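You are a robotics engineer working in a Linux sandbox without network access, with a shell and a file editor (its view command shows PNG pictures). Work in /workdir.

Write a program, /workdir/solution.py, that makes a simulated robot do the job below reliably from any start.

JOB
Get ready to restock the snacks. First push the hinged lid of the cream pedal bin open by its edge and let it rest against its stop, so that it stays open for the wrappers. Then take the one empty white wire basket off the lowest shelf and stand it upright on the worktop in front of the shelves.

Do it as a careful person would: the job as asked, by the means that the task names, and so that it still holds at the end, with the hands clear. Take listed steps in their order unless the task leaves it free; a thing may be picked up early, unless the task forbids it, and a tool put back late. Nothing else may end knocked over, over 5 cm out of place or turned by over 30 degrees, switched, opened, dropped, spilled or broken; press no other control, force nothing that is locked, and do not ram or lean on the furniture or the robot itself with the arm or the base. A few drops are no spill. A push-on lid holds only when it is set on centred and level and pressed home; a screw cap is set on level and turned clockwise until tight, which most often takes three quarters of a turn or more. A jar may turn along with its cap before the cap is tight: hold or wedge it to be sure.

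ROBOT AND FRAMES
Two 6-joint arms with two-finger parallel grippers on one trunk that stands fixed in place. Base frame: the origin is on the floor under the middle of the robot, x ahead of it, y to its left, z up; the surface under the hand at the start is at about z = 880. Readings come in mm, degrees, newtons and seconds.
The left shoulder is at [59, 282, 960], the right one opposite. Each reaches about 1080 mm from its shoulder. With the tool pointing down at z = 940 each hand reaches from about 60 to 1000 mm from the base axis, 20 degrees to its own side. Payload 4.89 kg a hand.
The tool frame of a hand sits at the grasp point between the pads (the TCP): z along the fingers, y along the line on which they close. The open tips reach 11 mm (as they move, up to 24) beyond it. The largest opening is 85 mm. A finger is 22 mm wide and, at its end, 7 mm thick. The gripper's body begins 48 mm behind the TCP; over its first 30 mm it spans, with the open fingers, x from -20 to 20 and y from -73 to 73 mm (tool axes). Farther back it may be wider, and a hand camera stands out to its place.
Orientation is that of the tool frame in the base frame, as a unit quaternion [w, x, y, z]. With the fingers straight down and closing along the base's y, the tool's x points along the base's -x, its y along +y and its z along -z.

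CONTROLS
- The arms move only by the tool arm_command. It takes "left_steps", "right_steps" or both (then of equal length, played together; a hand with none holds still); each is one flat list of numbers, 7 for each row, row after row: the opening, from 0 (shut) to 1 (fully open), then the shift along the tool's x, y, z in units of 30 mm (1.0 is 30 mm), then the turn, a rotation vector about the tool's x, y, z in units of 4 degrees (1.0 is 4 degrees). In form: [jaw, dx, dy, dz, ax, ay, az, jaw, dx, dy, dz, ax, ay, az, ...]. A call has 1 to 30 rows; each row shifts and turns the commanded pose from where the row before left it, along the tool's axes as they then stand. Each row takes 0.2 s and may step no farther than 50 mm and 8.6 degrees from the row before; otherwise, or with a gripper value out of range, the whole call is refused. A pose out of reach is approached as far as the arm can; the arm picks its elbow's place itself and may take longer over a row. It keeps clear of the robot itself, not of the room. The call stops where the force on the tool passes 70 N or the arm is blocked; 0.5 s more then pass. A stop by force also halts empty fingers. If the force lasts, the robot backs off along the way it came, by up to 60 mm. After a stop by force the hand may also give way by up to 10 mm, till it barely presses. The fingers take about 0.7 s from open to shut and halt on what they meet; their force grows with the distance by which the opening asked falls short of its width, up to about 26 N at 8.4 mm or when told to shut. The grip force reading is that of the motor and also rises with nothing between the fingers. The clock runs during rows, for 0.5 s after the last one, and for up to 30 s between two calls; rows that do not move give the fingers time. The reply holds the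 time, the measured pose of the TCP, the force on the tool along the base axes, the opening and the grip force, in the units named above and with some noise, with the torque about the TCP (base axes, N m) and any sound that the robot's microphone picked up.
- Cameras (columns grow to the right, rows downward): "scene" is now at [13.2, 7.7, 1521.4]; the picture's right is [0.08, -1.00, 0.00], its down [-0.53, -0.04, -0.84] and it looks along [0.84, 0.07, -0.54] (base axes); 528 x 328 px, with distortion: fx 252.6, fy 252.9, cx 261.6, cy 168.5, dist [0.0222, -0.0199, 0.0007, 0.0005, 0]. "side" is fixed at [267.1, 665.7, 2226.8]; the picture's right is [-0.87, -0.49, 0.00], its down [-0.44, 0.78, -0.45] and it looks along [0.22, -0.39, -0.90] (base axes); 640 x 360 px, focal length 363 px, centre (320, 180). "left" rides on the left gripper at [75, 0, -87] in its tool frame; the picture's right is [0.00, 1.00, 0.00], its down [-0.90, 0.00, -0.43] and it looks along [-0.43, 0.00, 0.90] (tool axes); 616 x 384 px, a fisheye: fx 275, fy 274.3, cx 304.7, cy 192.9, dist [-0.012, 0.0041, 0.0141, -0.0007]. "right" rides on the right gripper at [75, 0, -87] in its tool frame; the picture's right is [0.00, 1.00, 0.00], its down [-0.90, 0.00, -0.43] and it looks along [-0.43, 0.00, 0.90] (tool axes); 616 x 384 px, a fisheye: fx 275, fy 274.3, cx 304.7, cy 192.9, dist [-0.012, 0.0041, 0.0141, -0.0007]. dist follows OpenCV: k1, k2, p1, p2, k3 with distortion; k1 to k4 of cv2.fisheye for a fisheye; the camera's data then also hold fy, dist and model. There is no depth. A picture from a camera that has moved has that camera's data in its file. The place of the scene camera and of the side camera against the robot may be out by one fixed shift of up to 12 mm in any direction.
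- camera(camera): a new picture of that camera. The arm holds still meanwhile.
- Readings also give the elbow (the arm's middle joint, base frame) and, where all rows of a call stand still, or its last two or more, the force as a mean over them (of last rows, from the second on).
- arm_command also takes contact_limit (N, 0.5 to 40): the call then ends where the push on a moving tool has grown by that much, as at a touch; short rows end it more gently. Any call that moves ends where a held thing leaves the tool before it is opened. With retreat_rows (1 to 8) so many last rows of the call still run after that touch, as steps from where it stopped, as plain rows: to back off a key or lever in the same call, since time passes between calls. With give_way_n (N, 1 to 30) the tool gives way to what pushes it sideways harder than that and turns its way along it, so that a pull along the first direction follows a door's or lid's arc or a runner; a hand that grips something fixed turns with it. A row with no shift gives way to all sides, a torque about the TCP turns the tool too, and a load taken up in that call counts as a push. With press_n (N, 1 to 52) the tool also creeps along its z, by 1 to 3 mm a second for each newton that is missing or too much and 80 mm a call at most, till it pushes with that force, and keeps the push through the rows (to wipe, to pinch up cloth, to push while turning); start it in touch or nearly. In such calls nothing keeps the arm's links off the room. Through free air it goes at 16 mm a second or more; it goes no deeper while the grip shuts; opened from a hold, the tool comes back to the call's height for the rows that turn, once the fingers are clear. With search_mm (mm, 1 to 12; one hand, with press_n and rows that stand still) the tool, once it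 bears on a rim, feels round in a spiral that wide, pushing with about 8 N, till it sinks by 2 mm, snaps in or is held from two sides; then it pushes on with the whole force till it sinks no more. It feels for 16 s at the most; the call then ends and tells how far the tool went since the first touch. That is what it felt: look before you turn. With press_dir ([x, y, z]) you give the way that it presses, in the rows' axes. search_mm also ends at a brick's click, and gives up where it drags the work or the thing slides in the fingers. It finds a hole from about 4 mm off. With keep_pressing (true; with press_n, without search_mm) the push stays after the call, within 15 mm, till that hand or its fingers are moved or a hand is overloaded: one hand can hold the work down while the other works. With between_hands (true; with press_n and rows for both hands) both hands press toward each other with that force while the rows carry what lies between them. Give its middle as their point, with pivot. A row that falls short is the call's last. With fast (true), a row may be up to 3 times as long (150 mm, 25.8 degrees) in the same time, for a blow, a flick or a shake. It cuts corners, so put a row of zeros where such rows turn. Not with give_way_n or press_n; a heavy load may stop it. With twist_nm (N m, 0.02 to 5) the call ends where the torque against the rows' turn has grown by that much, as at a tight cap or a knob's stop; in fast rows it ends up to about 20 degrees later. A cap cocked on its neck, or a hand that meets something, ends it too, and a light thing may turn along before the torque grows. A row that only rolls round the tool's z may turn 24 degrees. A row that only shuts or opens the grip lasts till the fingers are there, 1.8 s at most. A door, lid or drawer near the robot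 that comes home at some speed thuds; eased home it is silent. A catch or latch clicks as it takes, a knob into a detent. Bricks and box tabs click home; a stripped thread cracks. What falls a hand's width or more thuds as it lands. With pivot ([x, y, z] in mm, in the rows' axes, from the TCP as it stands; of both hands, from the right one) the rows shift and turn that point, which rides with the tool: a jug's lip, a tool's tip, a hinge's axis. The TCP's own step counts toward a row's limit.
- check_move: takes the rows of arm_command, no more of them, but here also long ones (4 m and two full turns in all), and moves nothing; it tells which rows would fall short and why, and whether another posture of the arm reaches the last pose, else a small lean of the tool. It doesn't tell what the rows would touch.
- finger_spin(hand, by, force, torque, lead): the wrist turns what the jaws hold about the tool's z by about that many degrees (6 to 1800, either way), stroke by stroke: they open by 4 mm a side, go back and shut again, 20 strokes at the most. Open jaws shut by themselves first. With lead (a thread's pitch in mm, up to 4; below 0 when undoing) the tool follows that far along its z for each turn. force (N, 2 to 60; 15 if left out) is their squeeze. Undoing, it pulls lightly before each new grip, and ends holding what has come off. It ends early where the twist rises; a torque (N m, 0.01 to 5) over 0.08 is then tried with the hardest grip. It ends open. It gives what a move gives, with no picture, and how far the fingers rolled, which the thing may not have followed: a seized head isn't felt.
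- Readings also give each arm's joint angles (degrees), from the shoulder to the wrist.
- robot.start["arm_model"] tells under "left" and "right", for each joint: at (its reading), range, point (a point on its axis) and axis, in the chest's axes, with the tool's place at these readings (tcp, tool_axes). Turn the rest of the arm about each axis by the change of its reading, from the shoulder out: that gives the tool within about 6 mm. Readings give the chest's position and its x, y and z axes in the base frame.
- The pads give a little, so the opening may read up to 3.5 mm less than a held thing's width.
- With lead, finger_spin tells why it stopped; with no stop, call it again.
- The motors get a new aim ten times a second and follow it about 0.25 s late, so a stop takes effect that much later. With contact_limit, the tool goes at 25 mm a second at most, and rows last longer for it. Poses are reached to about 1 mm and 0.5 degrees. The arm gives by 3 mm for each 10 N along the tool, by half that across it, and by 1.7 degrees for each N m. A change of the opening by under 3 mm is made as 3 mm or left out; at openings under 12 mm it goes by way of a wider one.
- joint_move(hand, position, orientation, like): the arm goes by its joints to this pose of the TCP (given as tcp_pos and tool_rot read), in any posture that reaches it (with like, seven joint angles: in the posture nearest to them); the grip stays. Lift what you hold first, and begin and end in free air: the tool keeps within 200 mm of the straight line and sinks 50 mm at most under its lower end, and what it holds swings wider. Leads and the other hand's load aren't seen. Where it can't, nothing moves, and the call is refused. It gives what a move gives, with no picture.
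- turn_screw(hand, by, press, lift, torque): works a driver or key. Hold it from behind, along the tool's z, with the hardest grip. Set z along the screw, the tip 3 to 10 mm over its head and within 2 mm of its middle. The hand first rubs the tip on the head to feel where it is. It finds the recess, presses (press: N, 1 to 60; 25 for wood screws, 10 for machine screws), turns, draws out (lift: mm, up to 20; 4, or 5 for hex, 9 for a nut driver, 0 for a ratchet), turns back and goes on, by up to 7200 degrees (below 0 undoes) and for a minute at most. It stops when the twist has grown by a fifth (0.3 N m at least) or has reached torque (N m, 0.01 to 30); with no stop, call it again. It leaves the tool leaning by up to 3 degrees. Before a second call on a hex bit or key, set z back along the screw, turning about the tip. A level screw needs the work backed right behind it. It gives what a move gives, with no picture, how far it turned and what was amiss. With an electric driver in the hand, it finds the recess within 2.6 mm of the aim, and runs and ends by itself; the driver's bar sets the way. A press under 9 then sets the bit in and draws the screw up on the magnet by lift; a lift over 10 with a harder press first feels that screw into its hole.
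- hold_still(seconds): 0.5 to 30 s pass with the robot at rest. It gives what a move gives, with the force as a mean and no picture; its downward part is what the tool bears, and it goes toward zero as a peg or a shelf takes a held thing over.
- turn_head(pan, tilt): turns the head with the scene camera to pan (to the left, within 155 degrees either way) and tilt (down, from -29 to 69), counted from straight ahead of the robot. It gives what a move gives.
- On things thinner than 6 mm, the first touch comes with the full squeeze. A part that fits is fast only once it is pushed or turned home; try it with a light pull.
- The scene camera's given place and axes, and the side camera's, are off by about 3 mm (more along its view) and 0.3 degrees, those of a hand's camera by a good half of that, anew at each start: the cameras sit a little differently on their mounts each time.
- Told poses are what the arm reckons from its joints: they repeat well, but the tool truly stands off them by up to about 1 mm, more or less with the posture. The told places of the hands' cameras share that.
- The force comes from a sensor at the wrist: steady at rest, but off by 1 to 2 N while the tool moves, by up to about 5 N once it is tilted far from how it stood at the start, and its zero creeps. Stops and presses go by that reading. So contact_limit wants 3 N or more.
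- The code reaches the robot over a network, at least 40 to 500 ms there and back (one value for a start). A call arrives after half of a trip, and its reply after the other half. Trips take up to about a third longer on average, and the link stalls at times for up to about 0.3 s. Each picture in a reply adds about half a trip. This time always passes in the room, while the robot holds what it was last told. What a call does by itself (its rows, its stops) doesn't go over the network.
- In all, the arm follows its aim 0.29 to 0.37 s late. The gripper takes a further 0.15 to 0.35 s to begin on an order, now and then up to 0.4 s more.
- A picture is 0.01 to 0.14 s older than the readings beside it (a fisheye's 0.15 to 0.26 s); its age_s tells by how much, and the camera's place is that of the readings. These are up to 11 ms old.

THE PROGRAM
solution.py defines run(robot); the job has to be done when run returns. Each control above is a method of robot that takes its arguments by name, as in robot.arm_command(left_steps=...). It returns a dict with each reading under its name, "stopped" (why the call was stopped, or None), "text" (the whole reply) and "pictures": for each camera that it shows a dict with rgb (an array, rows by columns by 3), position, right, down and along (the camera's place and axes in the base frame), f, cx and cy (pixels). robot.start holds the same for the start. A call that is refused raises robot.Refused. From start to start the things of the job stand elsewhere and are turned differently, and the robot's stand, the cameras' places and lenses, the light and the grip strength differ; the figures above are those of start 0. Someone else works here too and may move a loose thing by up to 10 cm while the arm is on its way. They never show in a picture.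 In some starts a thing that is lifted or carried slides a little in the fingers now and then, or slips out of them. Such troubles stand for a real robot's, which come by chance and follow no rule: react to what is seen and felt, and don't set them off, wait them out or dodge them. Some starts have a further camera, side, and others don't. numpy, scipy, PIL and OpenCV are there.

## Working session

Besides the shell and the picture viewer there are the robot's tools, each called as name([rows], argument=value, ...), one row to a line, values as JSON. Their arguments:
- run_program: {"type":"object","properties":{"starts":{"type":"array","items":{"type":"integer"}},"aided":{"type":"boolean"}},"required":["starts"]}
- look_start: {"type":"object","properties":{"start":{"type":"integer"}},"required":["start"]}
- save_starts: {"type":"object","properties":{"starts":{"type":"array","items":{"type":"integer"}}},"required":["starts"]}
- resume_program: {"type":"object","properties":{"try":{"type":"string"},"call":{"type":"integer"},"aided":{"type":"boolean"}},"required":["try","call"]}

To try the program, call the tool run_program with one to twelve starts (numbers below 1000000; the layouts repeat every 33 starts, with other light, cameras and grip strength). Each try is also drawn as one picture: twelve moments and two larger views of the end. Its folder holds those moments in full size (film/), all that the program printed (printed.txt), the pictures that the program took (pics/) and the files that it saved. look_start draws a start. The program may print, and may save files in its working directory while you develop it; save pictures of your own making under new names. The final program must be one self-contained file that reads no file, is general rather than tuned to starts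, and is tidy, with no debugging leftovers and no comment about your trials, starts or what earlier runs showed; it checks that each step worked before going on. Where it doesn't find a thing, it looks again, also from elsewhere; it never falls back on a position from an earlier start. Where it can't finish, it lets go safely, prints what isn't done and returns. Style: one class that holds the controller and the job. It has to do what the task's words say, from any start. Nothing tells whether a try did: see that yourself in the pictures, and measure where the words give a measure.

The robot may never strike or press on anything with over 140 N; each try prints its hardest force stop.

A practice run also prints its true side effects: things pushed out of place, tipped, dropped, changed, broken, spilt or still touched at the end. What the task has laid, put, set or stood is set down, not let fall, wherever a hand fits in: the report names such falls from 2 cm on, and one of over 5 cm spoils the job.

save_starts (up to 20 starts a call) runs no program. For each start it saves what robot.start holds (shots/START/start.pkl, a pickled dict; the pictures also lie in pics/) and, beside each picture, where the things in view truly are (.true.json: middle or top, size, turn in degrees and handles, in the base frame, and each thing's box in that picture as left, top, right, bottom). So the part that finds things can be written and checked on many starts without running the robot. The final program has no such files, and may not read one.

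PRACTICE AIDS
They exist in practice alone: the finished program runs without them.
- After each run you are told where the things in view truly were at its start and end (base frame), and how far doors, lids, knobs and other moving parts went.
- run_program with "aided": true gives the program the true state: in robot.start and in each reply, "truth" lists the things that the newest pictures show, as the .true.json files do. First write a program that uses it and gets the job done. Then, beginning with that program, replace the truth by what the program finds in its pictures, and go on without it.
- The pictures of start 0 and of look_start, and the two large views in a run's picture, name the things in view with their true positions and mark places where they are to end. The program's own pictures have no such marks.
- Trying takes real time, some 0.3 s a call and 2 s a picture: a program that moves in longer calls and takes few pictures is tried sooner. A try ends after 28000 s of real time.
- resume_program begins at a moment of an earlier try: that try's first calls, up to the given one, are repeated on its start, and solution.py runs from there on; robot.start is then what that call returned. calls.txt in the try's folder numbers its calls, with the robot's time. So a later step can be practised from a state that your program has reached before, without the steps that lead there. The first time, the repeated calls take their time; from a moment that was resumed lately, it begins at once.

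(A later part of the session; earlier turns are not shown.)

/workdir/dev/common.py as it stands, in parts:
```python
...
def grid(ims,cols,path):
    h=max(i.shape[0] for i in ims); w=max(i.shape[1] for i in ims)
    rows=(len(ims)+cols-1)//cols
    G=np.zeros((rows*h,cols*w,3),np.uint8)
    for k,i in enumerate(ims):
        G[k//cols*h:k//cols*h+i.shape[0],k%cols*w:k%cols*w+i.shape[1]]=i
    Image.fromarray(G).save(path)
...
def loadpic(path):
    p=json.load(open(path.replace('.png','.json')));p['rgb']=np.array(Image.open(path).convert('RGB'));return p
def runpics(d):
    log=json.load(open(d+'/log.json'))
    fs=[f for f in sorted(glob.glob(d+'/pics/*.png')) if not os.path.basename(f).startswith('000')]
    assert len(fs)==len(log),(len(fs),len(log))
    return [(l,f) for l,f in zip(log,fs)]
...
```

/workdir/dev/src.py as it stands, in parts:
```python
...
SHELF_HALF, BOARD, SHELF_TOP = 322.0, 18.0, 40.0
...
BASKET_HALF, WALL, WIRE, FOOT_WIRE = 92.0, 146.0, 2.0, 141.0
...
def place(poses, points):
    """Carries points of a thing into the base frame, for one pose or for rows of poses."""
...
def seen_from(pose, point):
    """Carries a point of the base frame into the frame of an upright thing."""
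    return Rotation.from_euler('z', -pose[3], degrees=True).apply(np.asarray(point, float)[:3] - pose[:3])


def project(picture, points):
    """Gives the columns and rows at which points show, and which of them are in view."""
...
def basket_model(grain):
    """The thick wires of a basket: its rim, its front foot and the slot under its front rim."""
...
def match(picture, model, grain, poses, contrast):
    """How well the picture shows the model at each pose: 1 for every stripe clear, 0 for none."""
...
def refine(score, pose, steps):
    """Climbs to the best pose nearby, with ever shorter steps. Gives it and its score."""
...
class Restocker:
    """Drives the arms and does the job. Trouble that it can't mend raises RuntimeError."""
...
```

```bash
cd /workdir; cat dev/src.py
```

```text
"""Pushes the pedal bin's lid open, then stands the empty wire basket on the worktop.

Things are found by laying models of their edges and wires over the pictures.
Lengths are in mm, angles in degrees. A pose is (x, y, z, yaw, lean): a place, a turn
about the upright, and a lean that raises the thing's own x axis.
"""
import itertools

import cv2
import numpy as np
from scipy.spatial.transform import Rotation

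WORKTOP = 880.0

# The bin, about the middle of its foot; x points to the pedal and the lid's tab.
BIN_RADIUS, BIN_BASE, BIN_BAND = 122.0, 23.0, (336.0, 345.0)
PEDAL = (135.0, 175.0, 45.0, 44.0)   # root, end, half width, height
HINGE = (-125.0, 0.0, 349.0)
TAB = (252.0, 271.0, 35.5, 3.0)      # as PEDAL, but from the hinge
LID_STOP = 94.0

# The shelves, about the middle of their front foot; x points to their back.
SHELF_HALF, BOARD, SHELF_TOP = 322.0, 18.0, 40.0
SHELF_UNDERSIDES = (23.0, 293.0, 543.0)

# A basket, about the middle of its front rim; x points to its back.
BASKET_HALF, WALL, WIRE, FOOT_WIRE = 92.0, 146.0, 2.0, 141.0
SLOT_HALF, SLOT_DEPTH = 50.5, 45.0

FINGERTIP = np.array([-11.0, 7.0, 24.0])   # the corner of the shut fingers that pushes, in tool axes
PUSH_HEADING = 145.0                       # where the fingers point, from the bin's x axis
GRIP_DIP, GRIP_JAW = 15.0, 0.4             # low and narrow enough to pass under the next board
RIM_GRIP = (2.0, 9.0)                      # the opening while the fingers pinch the rim's wire
LIFTED_RIM = SHELF_TOP + WIRE + WALL + 3   # the rim's height while the basket slides out
PRESS = 1.8                                # keeps the tipped basket's front foot on the worktop
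CARRY_LEAN = 20.0                          # lifts the basket's back clear of the shelf
TIP_DOWN_AT, SET_DOWN_AT = -123.0, -250.0  # places of the basket's front foot, from the shelves
BASKET_SEEN = 0.35                         # the least score of a basket that is really there


def pointing(heading, dip, roll=0.0):
    """The tool's orientation with the fingers along a heading, dipped below level."""
    return Rotation.from_euler('ZYZ', [heading, dip + 90, roll], degrees=True)


def place(poses, points):
    """Carries points of a thing into the base frame, for one pose or for rows of poses."""
    poses, points = np.asarray(poses, np.float32), np.asarray(points, np.float32)
    shape = (5,) + poses.shape[:-1] + (1,) * (points.ndim - 1)
    x, y, z, yaw, lean = np.moveaxis(poses, -1, 0).reshape(shape)
    yaw, lean = np.radians(yaw), np.radians(lean)
    a, b, c = np.moveaxis(points, -1, 0)
    a, c = a * np.cos(lean) - c * np.sin(lean), a * np.sin(lean) + c * np.cos(lean)
    return np.stack([x + a * np.cos(yaw) - b * np.sin(yaw), y + a * np.sin(yaw) + b * np.cos(yaw), z + c], -1)


def seen_from(pose, point):
    """Carries a point of the base frame into the frame of an upright thing."""
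    return Rotation.from_euler('z', -pose[3], degrees=True).apply(np.asarray(point, float)[:3] - pose[:3])


def project(picture, points):
    """Gives the columns and rows at which points show, and which of them are in view."""
    axes = np.array([picture['right'], picture['down'], picture['along']], np.float32)
    x, y, z = np.moveaxis((points - np.float32(picture['position'])) @ axes.T, -1, 0)
    k = np.float32(picture.get('dist', np.zeros(5)))
    if picture.get('model') == 'fisheye':
        r = np.hypot(x, y) + 1e-6
        angle = np.arctan2(r, z)
        a2 = angle * angle
        scale = angle * (1 + a2 * (k[0] + a2 * (k[1] + a2 * (k[2] + a2 * k[3])))) / r
        u, v, seen = x * scale, y * scale, angle < 1.03
    else:
        u, v = x / np.maximum(z, 1), y / np.maximum(z, 1)
        r2 = np.minimum(u * u + v * v, 3)
        scale = 1 + r2 * (k[0] + r2 * (k[1] + r2 * k[4]))
        u, v = (u * scale + 2 * k[2] * u * v + k[3] * (r2 + 2 * u * u),
                v * scale + 2 * k[3] * u * v + k[2] * (r2 + 2 * v * v))
        seen = r2 < 3
    u = np.float32(picture['cx'] + picture['f'] * u)
    v = np.float32(picture['cy'] + picture.get('fy', picture['f']) * v)
    height, width = picture['rgb'].shape[:2]
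    return u, v, seen & (u > 1) & (u < width - 2) & (v > 1) & (v < height - 2)


def stripes(start, end, count, one_side, other_side=None, sign=1):
    """Cuts a line into stripes that are brighter (sign -1: darker) than what lies beside them.

    Gives, for each stripe, its points and those on its two sides, and the signs.
    With one side only, the line is an edge and the stripe lies just inside it.
    """
    line = np.linspace(start, end, count * 5).reshape(count, 5, 3)
    if other_side is None:
        rows = [line - one_side, line + one_side, line + one_side]
    else:
        rows = [line, line + one_side, line + other_side]
    return np.stack(rows, 1), np.full(count, sign)


def joined(*parts):
    return tuple(np.concatenate(p) for p in zip(*parts))


def bin_model(grain):
    """The side of the bin that faces along -x: its dark band and its dark base."""
    angle = np.radians(np.linspace(122, 238, 40)).reshape(8, 5)
    ring = BIN_RADIUS * np.stack([np.cos(angle), np.sin(angle), 0 * angle], -1)
    up = np.array([0, 0, 1.0])
    low, high = BIN_BAND
    middle = (low + high) / 2
    levels = [(min(low + grain, middle), low - grain, low - grain), (middle, low - grain, high + max(grain, 5)),
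              (BIN_BASE - grain, BIN_BASE + grain, BIN_BASE + grain), (grain, -grain, BIN_BASE + 8)]
    rows = np.concatenate([np.stack([ring + z * up for z in level], 1) for level in levels])
    return rows, np.full(len(rows), -1)


def plate_model(grain, root, end, half, z):
    """A dark plate that sticks out along +x."""
    return joined(stripes((end, 8 - half, z), (end, half - 8, z), 4, (grain, 0, 0), sign=-1),
                  stripes((root, half, z), (end - 4, half, z), 2, (0, grain, 0), sign=-1),
                  stripes((root, -half, z), (end - 4, -half, z), 2, (0, -grain, 0), sign=-1))


def pedal_model(grain):
    return plate_model(grain, *PEDAL)


def tab_model(grain):
    return plate_model(grain, *TAB)


def shelf_model(grain):
    """The front of the shelves: bright boards over shade."""
    parts = [stripes((0, 10 - SHELF_HALF, z), (0, SHELF_HALF - 10, z), 10, (0, 0, -grain)) for z in SHELF_UNDERSIDES]
    for side in (-1, 1):
        y, across = side * (SHELF_HALF + BOARD / 2), np.array([0, BOARD / 2 + grain, 0])
        parts.append(stripes((0, y, 60), (0, y, 530), 6, across, -across))
    return joined(*parts)


def basket_model(grain):
    """The thick wires of a basket: its rim, its front foot and the slot under its front rim."""
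    up, left = np.array([0, 0, 3 + grain]), np.array([0, 3 + grain, 0])
    half, inner, deep = BASKET_HALF - 3, SLOT_HALF - 10, 2 * BASKET_HALF
    parts = [stripes((0, -half, 0), (0, half, 0), 8, up, -up),
             stripes((WIRE, -half, -FOOT_WIRE), (WIRE, half, -FOOT_WIRE), 5, up, -up),
             stripes((0, -inner, -SLOT_DEPTH), (0, inner, -SLOT_DEPTH), 4, up, -up),
             stripes((deep, -half, 0), (deep, half, 0), 3, up, -up)]
    for side in (-1, 1):
        slot, rim = side * SLOT_HALF, side * BASKET_HALF
        parts.append(stripes((0, slot, -7), (0, slot, 10 - SLOT_DEPTH), 4, left, -left))
        parts.append(stripes((10, rim, 0), (deep, rim, 0), 3, up + side * left, -up - side * left))
    return joined(*parts)


def match(picture, model, grain, poses, contrast):
    """How well the picture shows the model at each pose: 1 for every stripe clear, 0 for none."""
    rows, signs = model(grain)
    poses = np.asarray(poses, np.float32)
    distance = np.linalg.norm(place(np.median(poses, 0), rows.mean((0, 1, 2))) - picture['position'])
    shade = np.log(picture['rgb'].mean(2, dtype=np.float32) + 15)
    shade = cv2.GaussianBlur(shade, (0, 0), max(0.5, 0.45 * grain * picture['f'] / distance))
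    scores = []
    for first in range(0, len(poses), 1000):
        u, v, seen = project(picture, place(poses[first:first + 1000], rows))
        level = cv2.remap(shade, u.reshape(len(u), -1), v.reshape(len(v), -1), cv2.INTER_LINEAR)
        level = level.reshape(u.shape).mean(-1) * signs[:, None]
        clear = np.tanh((level[..., 0] - level[..., 1:].max(-1)) / contrast)
        scores.append((np.maximum(clear, -0.3) * seen.all((-1, -2))).mean(-1))
    return np.concatenate(scores)


def lattice(*axes):
    return np.array(list(itertools.product(*[np.atleast_1d(a) for a in axes])), float)


def around(centre, reach, step):
    return centre + np.arange(-reach, reach + step / 2, step)


def refine(score, pose, steps):
    """Climbs to the best pose nearby, with ever shorter steps. Gives it and its score."""
    moves = lattice(*[(0, -s, s) if s else 0 for s in steps])
    for scale in (1, 0.5, 0.25):
        for _ in range(12):
            scores = score(pose + scale * moves)
            if scores.argmax() == 0:
                break
            pose = pose + scale * moves[scores.argmax()]
    return pose, float(scores.max())


def peaks(poses, scores, count, apart):
    """The best poses that lie apart from each other."""
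    found = []
    while len(found) < count and len(poses):
        found.append(poses[scores.argmax()])
        rest = np.linalg.norm(poses[:, :3] - found[-1][:3], axis=1) > apart
        poses, scores = poses[rest], scores[rest]
    return found


def best(fits):
    return max(fits, key=lambda fit: fit[1])


def fit_bin(picture, xs, ys, coarse, fine):
    def score(poses, grain=fine):
        poses = poses.copy()
        away = poses[:, :2] - picture['position'][:2]
        poses[:, 3] = np.degrees(np.arctan2(away[:, 1], away[:, 0]))
        return match(picture, bin_model, grain, poses, 0.7)
    poses = lattice(xs, ys, WORKTOP, 0, 0)
    return best(refine(score, pose, (2 * fine, 2 * fine, 0, 0, 0))
                for pose in peaks(poses, score(poses, coarse), 4, 12))


def fit_pedal(picture, bin_pose):
    """Gives the bin's pose, turned to a pedal on the right hand's side, and the score."""
    poses = lattice(*bin_pose[:3], around(-90, 50, 2), 0)
    return best(zip(poses, match(picture, pedal_model, 9, poses, 0.7)))


def fit_lid(picture, bin_pose, yaws, angles, slack=0):
    """Gives the bin's yaw with the lid's angle, and the score, from the place of the tab."""
    poses = lattice(*bin_pose[:2], around(WORKTOP, slack, 2), yaws, angles)
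    poses[:, :3] = place(poses * (1, 1, 1, 1, 0), HINGE)
    return best(zip(poses[:, 3:], match(picture, tab_model, 3, poses, 0.7)))


def fit_shelf(picture, xs, ys, yaws, coarse, fine):
    poses = lattice(xs, ys, WORKTOP, yaws, 0)
    return best(refine(lambda p: match(picture, shelf_model, fine, p, 0.3), pose, (4, 4, 0, 1, 0))
                for pose in peaks(poses, match(picture, shelf_model, coarse, poses, 0.3), 4, 20))


def fit_basket(picture, poses, *guesses):
    def score(grain, contrast):
        return lambda p: match(picture, basket_model, grain, p, contrast)
    starts = peaks(poses, score(4, 0.15)(poses), 16, 10) + list(guesses)
    rough = sorted((refine(score(3, 0.2), pose, (3, 3, 2, 2, 0)) for pose in starts), key=lambda fit: -fit[1])
    return best(refine(score(2, 0.25), pose, (2, 2, 1, 1, 1)) for pose, _ in rough[:4])


def colour_in(picture, basket):
    """How much the hue varies behind a basket's front: next to nothing if it is empty."""
    front = lattice(0, np.arange(-80, 81, 2), np.arange(-130, -5, 2)).reshape(81, -1, 3)
    u, v, seen = project(picture, place(basket, front))
    if seen.mean() < 0.9:
        return np.inf
    patch = cv2.remap(np.float32(picture['rgb']), u, v, cv2.INTER_LINEAR, borderMode=cv2.BORDER_REPLICATE)
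    patch = np.log(cv2.GaussianBlur(patch, (0, 0), 2.5) + 15)
    hue = patch - patch.mean(2, keepdims=True)
    return float(np.percentile(np.linalg.norm(hue - np.median(hue, (0, 1)), axis=2), 97))


def rim_over(foot, lean):
    """Where, along the shelves' x and z, the front rim is while the front foot is on the worktop."""
    lean = np.radians(lean)
    return foot - WALL * np.sin(lean), WIRE + WALL * np.cos(lean)


class Restocker:
    """Drives the arms and does the job. Trouble that it can't mend raises RuntimeError."""

    def __init__(self, robot):
        self.robot = robot
        self.readings = robot.start
        self.jaws = {'left': 1.0, 'right': 1.0}
        self.bin = self.shelf = self.basket = None

    # Controller

    def tool(self, hand='right'):
        w, x, y, z = self.readings[f'{hand}_tool_rot']
        return np.array(self.readings[f'{hand}_tcp_pos']), Rotation.from_quat([x, y, z, w])

    def move(self, way, step=40, rest=1, hand='right', **options):
        """Takes a hand through pairs of position and orientation. Gives why it stopped, or None."""
        position, turn = self.tool(hand)
        rows = []
        for goal, goal_turn in way:
            shift, swing = np.subtract(goal, position), (turn.inv() * goal_turn).as_rotvec(degrees=True)
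            count = int(np.ceil(max(1, np.linalg.norm(shift) / step, np.linalg.norm(swing) / 8)))
            for _ in range(count):
                rows.append([*turn.inv().apply(shift) / count / 30, *swing / count / 4])
                turn = turn * Rotation.from_rotvec(swing / count, degrees=True)
            position = goal
        rows += [[0] * 6] * rest
        for first in range(0, len(rows), 30):
            steps = [float(v) for row in rows[first:first + 30] for v in (self.jaws[hand], *row)]
            self.readings = self.robot.arm_command(**{f'{hand}_steps': steps}, **options)
            if self.readings['stopped']:
                break
        return self.readings['stopped']

    def travel(self, way, **options):
        """A move that must touch nothing."""
        stopped = self.move(way, **options)
        if stopped:
            raise RuntimeError(f'the arm was stopped on its way ({stopped})')

    def set_jaws(self, opening):
        self.jaws['right'] = opening
        self.move([], rest=6)

    def draw_back(self, distance):
        """Draws the hand straight back from where it points, without raising it."""
        position, turn = self.tool()
        ahead = turn.apply((0, 0, 1)) * (1, 1, 0)
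        self.travel([(position - distance * ahead / max(np.linalg.norm(ahead), 0.5), turn)], step=25)

    def holding(self):
        return self.jaws['right'] == 0 and RIM_GRIP[0] < self.readings['right_opening'] < RIM_GRIP[1]

    def look(self, camera='right'):
        return self.robot.camera(camera=camera)['pictures'][camera]

    # Finding the bin and the shelves

    def survey(self):
        position, turn = self.tool('left')
        self.travel([((330, position[1] + 10, position[2] + 10), turn), ((320, 470, 1260), turn)], hand='left')
        for head in (None, (0, 30), (25, 32), (-25, 32)):
            if head:
                self.robot.turn_head(pan=head[0], tilt=head[1])
            picture = self.look('scene')
            if self.bin is None:
                pose, score = fit_bin(picture, np.arange(400, 950, 8), np.arange(-450, 600, 8), 6, 4)
                pose, pedal_score = fit_pedal(picture, pose)
                if score > 0.45 and pedal_score > 0.25:
                    self.bin = pose
            if self.shelf is None:
                pose, score = fit_shelf(picture, np.arange(680, 1200, 12), np.arange(-400, 450, 14),
                                        around(0, 10, 5), 9, 5)
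                if score > 0.4:
                    self.shelf = pose
            if self.bin is not None and self.shelf is not None:
                return
        raise RuntimeError(f'the {"bin" if self.bin is None else "shelves"} could not be found')

    # The lid

    def at_bin(self, point, heading=PUSH_HEADING, dip=0):
        return place(self.bin, point), pointing(self.bin[3] + heading, dip)

    def at_lid(self, angle, slide=False):
        """The tool's pose with its fingertip under the lid's edge, at an angle of the lid.

        The tip stays on the tab, or slides round the edge toward the robot once the lid is steep.
        """
        radius = np.interp(angle if slide else 0, (60, 68, 76, 86), (261, 225, 195, 160))
        side = np.interp(angle if slide else 0, (60, 68, 76, 86), (-10, -35, -75, -100))
        tip, turn = self.at_bin(place((*HINGE, 0, angle), (radius, side, 0)))
        return tip - turn.apply(FINGERTIP), turn

    def sight_bin(self, picture):
        """Gives the bin's pose as a picture from the hand shows it, or None."""
        pose, score = fit_bin(picture, around(self.bin[0], 126, 6), around(self.bin[1], 126, 6), 4, 2)
        pose[3] = self.bin[3]
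        return pose if score > 0.17 else None

    def find_tab(self):
        """Looks up at the shut lid's tab, from ever nearer, till it is found in the same place again."""
        self.jaws['right'] = 1.0
        near = False
        for side in (-80, -60, -100, -30, -60, -80):
            self.travel([self.at_bin((210 if near else 290, side, 315))])
            picture = self.look()
            pose = self.sight_bin(picture)
            if pose is None:
                near = False
                continue
            (pose[3], _), score = fit_lid(picture, pose, around(pose[3], 40, 0.5), 0)
            if score < 0.35:
                pose[3] = self.bin[3]
            shift, self.bin = np.linalg.norm(pose[:2] - self.bin[:2]), pose
            if near and score >= 0.35 and shift < 15:
                return
            near = score >= 0.35
        raise RuntimeError("the edge of the bin's lid could not be found")

    def reach_under_tab(self):
        """Puts the shut fingers under the tab. Tells whether they got there with the bin still in its place."""
        self.set_jaws(0.0)
        if not self.move([self.at_lid(-4)], step=15, contact_limit=5):
            pose = self.sight_bin(self.look())
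            if pose is not None and np.linalg.norm(pose[:2] - self.bin[:2]) < 9:
                return True
        self.draw_back(100)
        return False

    def push_lid(self, start, end):
        """Pushes the lid from one angle to another and takes the hand away."""
        position, turn = self.at_lid(LID_STOP)
        wrist = position - turn.apply((0, 0, 290))
        slide = np.linalg.norm(wrist - (59, -282, 960)) > 745
        self.travel([self.at_lid(start, slide)])
        self.move([self.at_lid(a, slide) for a in np.linspace(start, end, int(end - start) // 4 + 2)],
                  step=20, rest=3, contact_limit=7)
        out, _, up = seen_from(self.bin, self.tool()[0] + turn.apply(FINGERTIP)) - HINGE
        angle = np.degrees(np.arctan2(up, out))
        if angle < 70:
            self.move([self.at_lid(a, slide) for a in np.linspace(angle, -4, 12)], step=20, contact_limit=7)
        self.travel([(self.tool()[0] + place(self.bin * (0, 0, 0, 1, 0), (70, 0, 0)), turn)])

    def read_lid(self):
        """Gives the lid's angle as seen from above and aside, or None."""
        self.jaws['right'] = 1.0
        for point, heading in (((150, -200, 520), 135), ((210, -150, 500), 150)):
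            self.travel([self.at_bin(point, heading, 20)])
            picture = self.look()
            pose = self.sight_bin(picture)
            if pose is not None:
                (_, angle), score = fit_lid(picture, pose, pose[3], np.arange(60, 102, 0.25), 6)
                if score > 0.42:
                    self.bin = pose
                    return angle
        return None

    def open_lid(self):
        angle = None
        for attempt in range(5):
            if angle is not None:
                self.set_jaws(0.0)
                self.push_lid(angle - 12, LID_STOP + 0.3 * attempt)
            else:
                self.find_tab()
                if not self.reach_under_tab():
                    continue
                self.push_lid(-4, LID_STOP - 1)
            angle = self.read_lid()
            if angle is not None and angle > LID_STOP - 2.5:
                return
        raise RuntimeError('the lid is not seen to rest against its stop')

    # The basket

    def at_shelf(self, point, heading=0, dip=GRIP_DIP):
        """The tool's pose with one finger above the other and the camera to the left."""
        return place(self.shelf, point), pointing(self.shelf[3] + heading, dip, 90)

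    def resting_poses(self, low, high, sides, yaws=(-7, 0, 7)):
        """The poses in which a basket can rest on the shelf, lean from it or stand before it."""
        rests = [(x, SHELF_TOP + WIRE + WALL, 0) for x in np.arange(-100, 170, 6)]
        for foot, slack in lattice(np.arange(-2 * BASKET_HALF, -80, 6), (-3, 0)):
            lean = np.degrees(np.arctan2(SHELF_TOP, -foot)) + slack
            rests.append((*rim_over(foot, lean), lean))
        rests += [(*rim_over(foot, 0), 0) for foot in np.arange(-340, 12 - 2 * BASKET_HALF, 6)]
        poses = np.array([(x, y, z + sag, self.shelf[3] + yaw, lean) for x, z, lean in rests if low <= x <= high
                          for y in sides for sag in (-5, -1, 3) for yaw in yaws])
        poses[:, :3] = place(self.shelf, poses[:, :3])
        return poses

    def find_empty_basket(self):
        """Looks at the stretch of the lowest shelf that the bin leaves free."""
        lane = -np.sign(seen_from(self.shelf, self.bin)[1]) * (SHELF_HALF - BASKET_HALF - 18)
        self.jaws['right'] = 1.0
        self.travel([self.at_shelf((-330, lane, 450), 20, 25)])
        for back, aside, height, heading, dip in ((-260, 0, 320, 20, 22), (-180, 0, 260, 10, 18),
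                                                  (-260, -40, 250, 20, 10)):
            self.travel([self.at_shelf((back, lane + aside, height), heading, dip)])
            picture = self.look()
            x, y, _, yaw, _ = self.shelf
            shelf, score = fit_shelf(picture, around(x, 40, 8), around(y, 40, 8), around(yaw, 6, 3), 5, 3)
            if score < 0.2:
                continue
            self.shelf = shelf
            basket, score = fit_basket(picture, self.resting_poses(-100, 170, around(lane, 110, 8)))
            if score > BASKET_SEEN and colour_in(picture, basket) < 0.15:
                self.basket = basket
                return
        raise RuntimeError('no empty basket was found where it can be drawn out')

    def sight_basket(self, reach=115, yaws=(-7, 0, 7)):
        """Finds the basket again near where it was last seen. Gives how far off it is, or None."""
        x, y, _ = seen_from(self.shelf, self.basket)
        poses = self.resting_poses(x - reach, x + reach, around(y, 96, 8), yaws)
        basket, score = fit_basket(self.look(), poses, self.basket)
        if score < BASKET_SEEN:
            return None
        shift, self.basket = np.linalg.norm(basket[:3] - self.basket[:3]), basket
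        return shift

    def watch_basket(self):
        """Draws the hand well back and finds the basket anew, wherever it has come to rest."""
        self.draw_back(90 + max(0, seen_from(self.shelf, self.tool()[0])[0]))
        self.jaws['right'] = GRIP_JAW
        y = seen_from(self.shelf, self.basket)[1]
        for x, z, heading, dip in ((-365, 240, 10, 28), (-380, 300, 20, 35), (-260, 300, 20, 22), (-160, 300, 10, 22)):
            self.travel([self.at_shelf((x, y, z), heading, dip)])
            if self.sight_basket(np.inf, around(0, 14, 7)) is not None:
                return
        raise RuntimeError('the basket was lost from sight')

    def grip_basket(self):
        """Pinches the middle of the front rim, one finger in the slot. Tells whether the grip is good."""
        self.jaws['right'] = GRIP_JAW
        x, y, z = seen_from(self.shelf, self.basket)
        self.travel([self.at_shelf((min(x, 0) - 75, y, z + 6))])
        for _ in range(5):
            if self.sight_basket() is None:
                return False
            x, y, z = seen_from(self.shelf, self.basket)
            gap = seen_from(self.shelf, self.tool()[0]) - (x - 70, y, z + 6)
            if np.all(np.abs(gap) < (20, 8, 5)):
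                break
            if self.move([self.at_shelf((x - 70, y, z + 6))], step=15, contact_limit=8):
                return False
        else:
            return False
        if self.move([self.at_shelf((x - 20, y, z + 4)), self.at_shelf((x, y, z))], step=15, contact_limit=8):
            return False
        self.set_jaws(0.0)
        if not self.holding():
            return False
        shift = self.sight_basket()
        return shift is None or shift < 12

    def carry_basket(self):
        """Slides the basket out and tips it onto its front foot, so that its back leaves the shelf lifted."""
        x, y, z = seen_from(self.shelf, self.tool()[0])
        foot = min(x + WALL * np.sin(np.radians(self.basket[4])), TIP_DOWN_AT)
        down, away = rim_over(foot, CARRY_LEAN), rim_over(SET_DOWN_AT, CARRY_LEAN)
        legs = [([(down[0], y, down[1])], 6), ([(away[0], y, away[1] - PRESS / 2)], 10)]
        if z > SHELF_TOP / 2 + WALL:
            legs.insert(0, ([(x, y, LIFTED_RIM), (TIP_DOWN_AT + 15, y, LIFTED_RIM)], 15))
        for points, step in legs:
            stopped = self.move([self.at_shelf(point) for point in points], step=step, contact_limit=30)
            self.basket[:3] = self.tool()[0]
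            if stopped or not self.holding():
                break

    def release_basket(self):
        """Opens the fingers once the basket rests: let down on the worktop, or else back on the shelf."""
        if self.readings['right_opening'] < RIM_GRIP[0]:
            return
        x, y, z = seen_from(self.shelf, self.tool()[0])
        if self.holding() and x < -BASKET_HALF / 2:
            if z < WALL:
                lean = min(np.degrees(np.arccos((z - WIRE) / WALL)), CARRY_LEAN)
                arc = [rim_over(x + WALL * np.sin(np.radians(lean)), a) for a in np.linspace(lean, -3, 9)[1:]]
                self.move([self.at_shelf((a, y, c - PRESS)) for a, c in arc], step=3, rest=3)
            elif x > rim_over(TIP_DOWN_AT, CARRY_LEAN)[0] - 10:
                self.move([self.at_shelf((a, y, LIFTED_RIM)) for a in (max(x, TIP_DOWN_AT), -10)], step=10,
                          contact_limit=20)
            self.basket[:3] = self.tool()[0]
        self.set_jaws(GRIP_JAW)

    def basket_is_down(self):
        x, _, z = seen_from(self.shelf, self.basket)
        return abs(self.basket[4]) < 4 and abs(z - WIRE - WALL) < 6 and x < -2 * BASKET_HALF

    def fetch_basket(self):
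        self.find_empty_basket()
        for _ in range(5):
            if self.grip_basket():
                self.carry_basket()
            self.release_basket()
            self.watch_basket()
            if self.basket_is_down():
                return
        raise RuntimeError('the basket is not seen to stand on the worktop')

    # The job

    def let_go(self):
        try:
            if self.basket is not None and self.holding():
                self.release_basket()
            self.draw_back(100)
        except (RuntimeError, self.robot.Refused) as trouble:
            print(f'The hand could not be drawn back: {trouble}.')

    def run(self):
        to_do = ["the bin's lid is not open against its stop", 'the basket does not stand on the worktop']
        try:
            self.survey()
            self.open_lid()
            to_do.pop(0)
            self.fetch_basket()
            print("Done: the bin's lid is open and the empty basket stands on the worktop.")
        except (RuntimeError, self.robot.Refused) as trouble:
            self.let_go()
            print(f'Not done: {"; ".join(to_do)}. Reason: {trouble}.')


def run(robot):
    Restocker(robot).run()
```

```bash
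cd /workdir/dev; cat build.sh; echo ----; cat tail.py; echo ----; cat tail2.py; echo ----; cat t20.py; echo ----; cat common.py; ls ../runs
```

```text
cd /workdir/dev
if [ "$1" = clean ]; then cp src.py ../solution.py; else cat src.py tail.py $1 > ../solution.py; fi
----


# ---- DEV TRACE ----
import json as _json
def _p(*a):
    print(*a, file=open('trace.txt', 'a'))
np.set_printoptions(precision=1, suppress=True, linewidth=200)
_T = {}
_LOG = []
def _wrapfit(name):
    f = globals()[name]
    def g(*a, **k):
        r = f(*a, **k)
        _p('     ', name, *(r if isinstance(r, tuple) else (r,)))
        return r
    globals()[name] = g
for _n in ('fit_bin', 'fit_pedal', 'fit_lid', 'fit_shelf', 'fit_basket', 'colour_in'):
    _wrapfit(_n)
import sys as _sys
def _who():
    f = _sys._getframe(2); n = []
    while f and len(n) < 2:
        if f.f_code.co_name not in ('travel', 'g', '_move'): n.append(f.f_code.co_name)
        f = f.f_back
    return '<'.join(n)
_mv = Restocker.move
def _move(self, way, *a, **k):
    r = _mv(self, way, *a, **k); h = k.get('hand', 'right'); s = self.readings
    err = np.array(s[h + '_tcp_pos']) - way[-1][0] if way else ''
    _p(s['time_s'], _who(), s[h + '_tcp_pos'], 'err', err, 'F', s[h + '_wrist_force'], 'open', s[h + '_opening'], r or '',
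          [l for l in s['text'].split('\n') if 'sound' in l or 'hear' in l] or '')
    return r
Restocker.move = _move
def _look(self, camera='right'):
    st = self.robot.camera(camera=camera)
    for t in st.get('truth') or []: _T[t['name']] = t
    _LOG.append(dict(tag=_who(), cam=camera, tcp=self.readings['right_tcp_pos'], T={k: _T[k] for k in ('pedal bin', 'pedal bin lid', 'fruit snack basket') if k in _T},
                     est={k: None if getattr(self, k) is None else [float(v) for v in getattr(self, k)] for k in ('bin', 'shelf', 'basket')}))
    _json.dump(_LOG, open('log.json', 'w'))
    msg = ''
    if 'pedal bin' in _T and 'fruit snack basket' in _T and 'pedal bin lid' in _T:
        B, K = _T['pedal bin'], _T['fruit snack basket']
        msg = f"TRUE bin {B['centre'][:2]} {B['yaw']} lid {_T['pedal bin lid']['now']} rim {min(K['handles'])} {K['yaw']} {K['tilt']}"
    _p('   look', len(_LOG) - 1, _LOG[-1]['tag'], msg)
    return st['pictures'][camera]
Restocker.look = _look
----

# ---- DEV FAULTS ----
_run = Restocker.run
def _frun(self):
    pan = self.readings['head pan, tilt'][0]
    table = {4.5: (80, 'pull'), 0.7: (40, 'lean'), 3.3: (86, 'drag'), -4.1: (None, 'down')}
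    lid, slip = table[min(table, key=lambda k: abs(k - pan))]
    print('FAULTS', lid, slip)
    state = dict(lid=lid, slip=slip)
    push = self.push_lid
    def push_lid(a, b):
        if state['lid']: b, state['lid'] = state['lid'], None
        push(a, b)
    self.push_lid = push_lid
    carry = self.carry_basket
    def carry_basket():
        kind, state['slip'] = state['slip'], None
        if not kind: return carry()
        x, y, z = seen_from(self.shelf, self.tool()[0]); P = lambda a, c: self.at_shelf((a, y, c))
        way = [P(x, 191), P(-55, 191)] if kind == 'pull' else [P(x, 191), P(-108, 191)]
        if kind in ('lean', 'drag'): way.append(P(*rim_over(-123, 20)))
        if kind == 'drag': way.append(P(*rim_over(-172, 20)))
        self.move(way, step=8)
        self.set_jaws(0.4)
        self.basket[:3] = self.tool()[0]
    self.carry_basket = carry_basket
    _run(self)
Restocker.run = _frun
----
from common import runpics,loadpic
from src import *
import time
np.set_printoptions(precision=1,suppress=True,linewidth=200)
class F: start={}
for d,ks in (('010_start1',(13,)),('010_start0',range(9,16)),('010_start13',(-1,)),('010_start15',(9,))):
    L=runpics('../runs/'+d);r=Restocker(F);r.shelf=np.array(L[-1][0]['est']['shelf'])
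    for k in ks:
        if k>=len(L):break
        l,f=L[k];p=loadpic(f);H=np.array(sorted(l['T']['fruit snack basket']['handles']));X=H[1]-H[0]
        if 'watch' not in l['tag']:continue
        q=np.array([*H[0],np.degrees(np.arctan2(X[1],X[0])),np.degrees(np.arcsin(X[2]/np.linalg.norm(X)))])
        t=time.time();P=r.resting_poses(-1e9,1e9,around(-208,96,8),around(0,14,7));b,sc=fit_basket(p,P)
        print(d,k,seen_from(r.shelf,q),q[3:],b-q,round(sc,2),len(P),round(time.time()-t,1))
----
import pickle, json, glob, os, numpy as np, cv2
from PIL import Image
def load(s):
    return pickle.load(open(f'/workdir/shots/{s}/start.pkl','rb'))
def truth(s):
    T={}
    for f in glob.glob(f'/workdir/shots/{s}/pics/*.true.json'):
        for t in json.load(open(f))['things']:
            T[t['name']]=t
    return T
def grid(ims,cols,path):
    h=max(i.shape[0] for i in ims); w=max(i.shape[1] for i in ims)
    rows=(len(ims)+cols-1)//cols
    G=np.zeros((rows*h,cols*w,3),np.uint8)
    for k,i in enumerate(ims):
        G[k//cols*h:k//cols*h+i.shape[0],k%cols*w:k%cols*w+i.shape[1]]=i
    Image.fromarray(G).save(path)
def project(p,P):
    P=np.asarray(P,float); d=P-np.asarray(p['position'])
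    x=d@np.asarray(p['right']);y=d@np.asarray(p['down']);z=d@np.asarray(p['along'])
    k=p.get('dist'); m=p.get('model')
    if m=='fisheye':
        r=np.hypot(x,y)+1e-9;t=np.arctan2(r,z);t2=t*t
        s=t*(1+t2*(k[0]+t2*(k[1]+t2*(k[2]+t2*k[3]))))/r;u,v=x*s,y*s
    else:
        u,v=x/z,y/z
        if k is not None:
            r2=u*u+v*v;g=1+r2*(k[0]+r2*(k[1]+r2*k[4]))
            u,v=u*g+2*k[2]*u*v+k[3]*(r2+2*u*u),v*g+k[2]*(r2+2*v*v)+2*k[3]*u*v
    return np.stack([p['cx']+p['f']*u,p['cy']+p.get('fy',p['f'])*v],-1)
def ortho(p,O,U,V,us,vs):
    P=np.asarray(O,float)+us[None,:,None]*np.asarray(U,float)+vs[:,None,None]*np.asarray(V,float)
    uv=project(p,P).astype(np.float32)
    return cv2.remap(p['rgb'],uv[...,0],uv[...,1],cv2.INTER_CUBIC)
def loadpic(path):
    p=json.load(open(path.replace('.png','.json')));p['rgb']=np.array(Image.open(path).convert('RGB'));return p
def runpics(d):
    log=json.load(open(d+'/log.json'))
    fs=[f for f in sorted(glob.glob(d+'/pics/*.png')) if not os.path.basename(f).startswith('000')]
    assert len(fs)==len(log),(len(fs),len(log))
    return [(l,f) for l,f in zip(log,fs)]
def sample(p,P):
    uv=project(p,P).astype(np.float32);return cv2.remap(p['rgb'],uv[...,0],uv[...,1],cv2.INTER_CUBIC)
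def ax(im,us,vs,su=20,sv=20):
    im=np.ascontiguousarray(im)
    for u in np.arange(np.ceil(us.min()/su)*su,us.max(),su):
        i=int(np.abs(us-u).argmin());cv2.line(im,(i,0),(i,10),(255,0,0));cv2.putText(im,'%d'%u,(i-10,22),0,.35,(255,0,0))
    for v in np.arange(np.ceil(vs.min()/sv)*sv,vs.max(),sv):
        i=int(np.abs(vs-v).argmin());cv2.line(im,(0,i),(10,i),(255,0,0));cv2.putText(im,'%d'%v,(12,i+4),0,.35,(255,0,0))
    return im
003_start12
004_start0
005_start0
006_start1
007_start12
007_start16
007_start23
008_start0
008_start1
008_start12
009_start11
009_start14
009_start16
009_start18
009_start19
009_start22
009_start23
009_start25
009_start30
009_start5
009_start6
009_start7
010_start0
010_start1
010_start13
010_start15
```

```bash
cd /workdir/dev; python3 - <<'E'
s=open('src.py').read()
s=s.replace("""        rests = [(x, SHELF_TOP + WIRE + WALL, 0) for x in np.arange(-100, 170, 6)]
""","""        rests = [(x, SHELF_TOP + WIRE + WALL, 0) for x in np.arange(-100, 170, 6)]
        rests += [(x, SHELF_TOP + WIRE + WALL - 6, 2.5) for x in np.arange(-100, -10, 6)]
""")
open('src.py','w').write(s)
E
timeout 500 python3 t20.py
```

```text
010_start1 13 [-172.2 -210.5  144. ] [-3.8 14.1] [ 2.   1.4  1.4 -1.2 -0.2] 0.53 46500 2.6
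010_start0 9 [ -62.1 -207.3  180. ] [-3.1  2.5] [190.3 -10.7   3.5  -0.1  -8. ] 0.53 46500 2.6
010_start0 12 [  20.9 -209.9  188. ] [0.3 0. ] [ 4.6  0.2 -3.2 -0.6 -0.8] 0.73 46500 2.4
010_start13 -1 [-209.9 -211.1  148. ] [-1.9  0. ] [2.7 3.1 0.  0.1 0. ] 0.6 46500 2.3
010_start15 9 [-252.  -228.1  148. ] [11.9  0. ] [ 4.3  2.3 -1.2  0.4  0. ] 0.3 46500 2.3
```

```bash
cd /workdir/dev; cat t19.py; cat > t21.py <<'E'
from common import runpics,loadpic,grid
from src import *
np.set_printoptions(precision=1,suppress=True,linewidth=200)
class F: start={}
ims=[]
for d,k in (('010_start0',9),('010_start15',9)):
    L=runpics('../runs/'+d);r=Restocker(F);r.shelf=np.array(L[-1][0]['est']['shelf'])
    l,f=L[k];p=loadpic(f);H=np.array(sorted(l['T']['fruit snack basket']['handles']));X=H[1]-H[0]
    q=np.array([*H[0],np.degrees(np.arctan2(X[1],X[0])),np.degrees(np.arcsin(X[2]/np.linalg.norm(X)))])
    print(l['tag'],seen_from(r.shelf,l['tcp']))
    sc=lambda P:match(p,basket_model,2,P,.25)
    q2,s=refine(sc,q,(2,2,1,1,1));print(q,q2-q,s)
    im=cv2.resize(p['rgb'],None,fx=2,fy=2,interpolation=cv2.INTER_CUBIC)
    u,v,seen=project(p,place(q2,basket_model(2)[0][:,0]))
    for a,b,c in zip(u.ravel(),v.ravel(),seen.ravel()):cv2.circle(im,(int(2*a),int(2*b)),1,(255,0,0) if c else (0,0,255),-1)
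    ims.append(im)
grid(ims,1,'a.png')
E
python3 t21.py
```

```text
from common import runpics,loadpic,glob,grid
from src import *
ims=[]
for d in ('010_start1','010_start15'):
    L=runpics('../runs/'+d)
    for k in range(len(L)-3,len(L)):
        l,f=L[k];p=loadpic(f);H=np.array(sorted(l['T']['fruit snack basket']['handles']));X=H[1]-H[0]
        q=np.array([*H[0],np.degrees(np.arctan2(X[1],X[0])),np.degrees(np.arcsin(X[2]/np.linalg.norm(X)))])
        rows,_=basket_model(2);u,v,s=project(p,place(q,rows[:,0].reshape(-1,3)))
        im=p['rgb'].copy()
        for a,b in zip(u[::2],v[::2]):cv2.circle(im,(int(round(a)),int(round(b))),1,(255,0,0),-1)
        cv2.putText(im,f"{d} {k} {match(p,basket_model,2,q[None],.25)[0]:.2f}",(5,15),0,.5,(255,255,0));ims.append(im)
grid(ims,3,'a.png')
sight_basket<watch_basket [-165.6 -207.   281.6]
[ 861.  -108.  1060.    -3.1    2.5] [ 1.5  0.5 -1.8  0.  -0.2] 0.4844242153032847
sight_basket<watch_basket [-269.5 -210.   251.8]
[ 674.  -225.  1028.    11.9    0. ] [ 4.   2.5 -0.8  0.2  0. ] 0.2989746361051683
```

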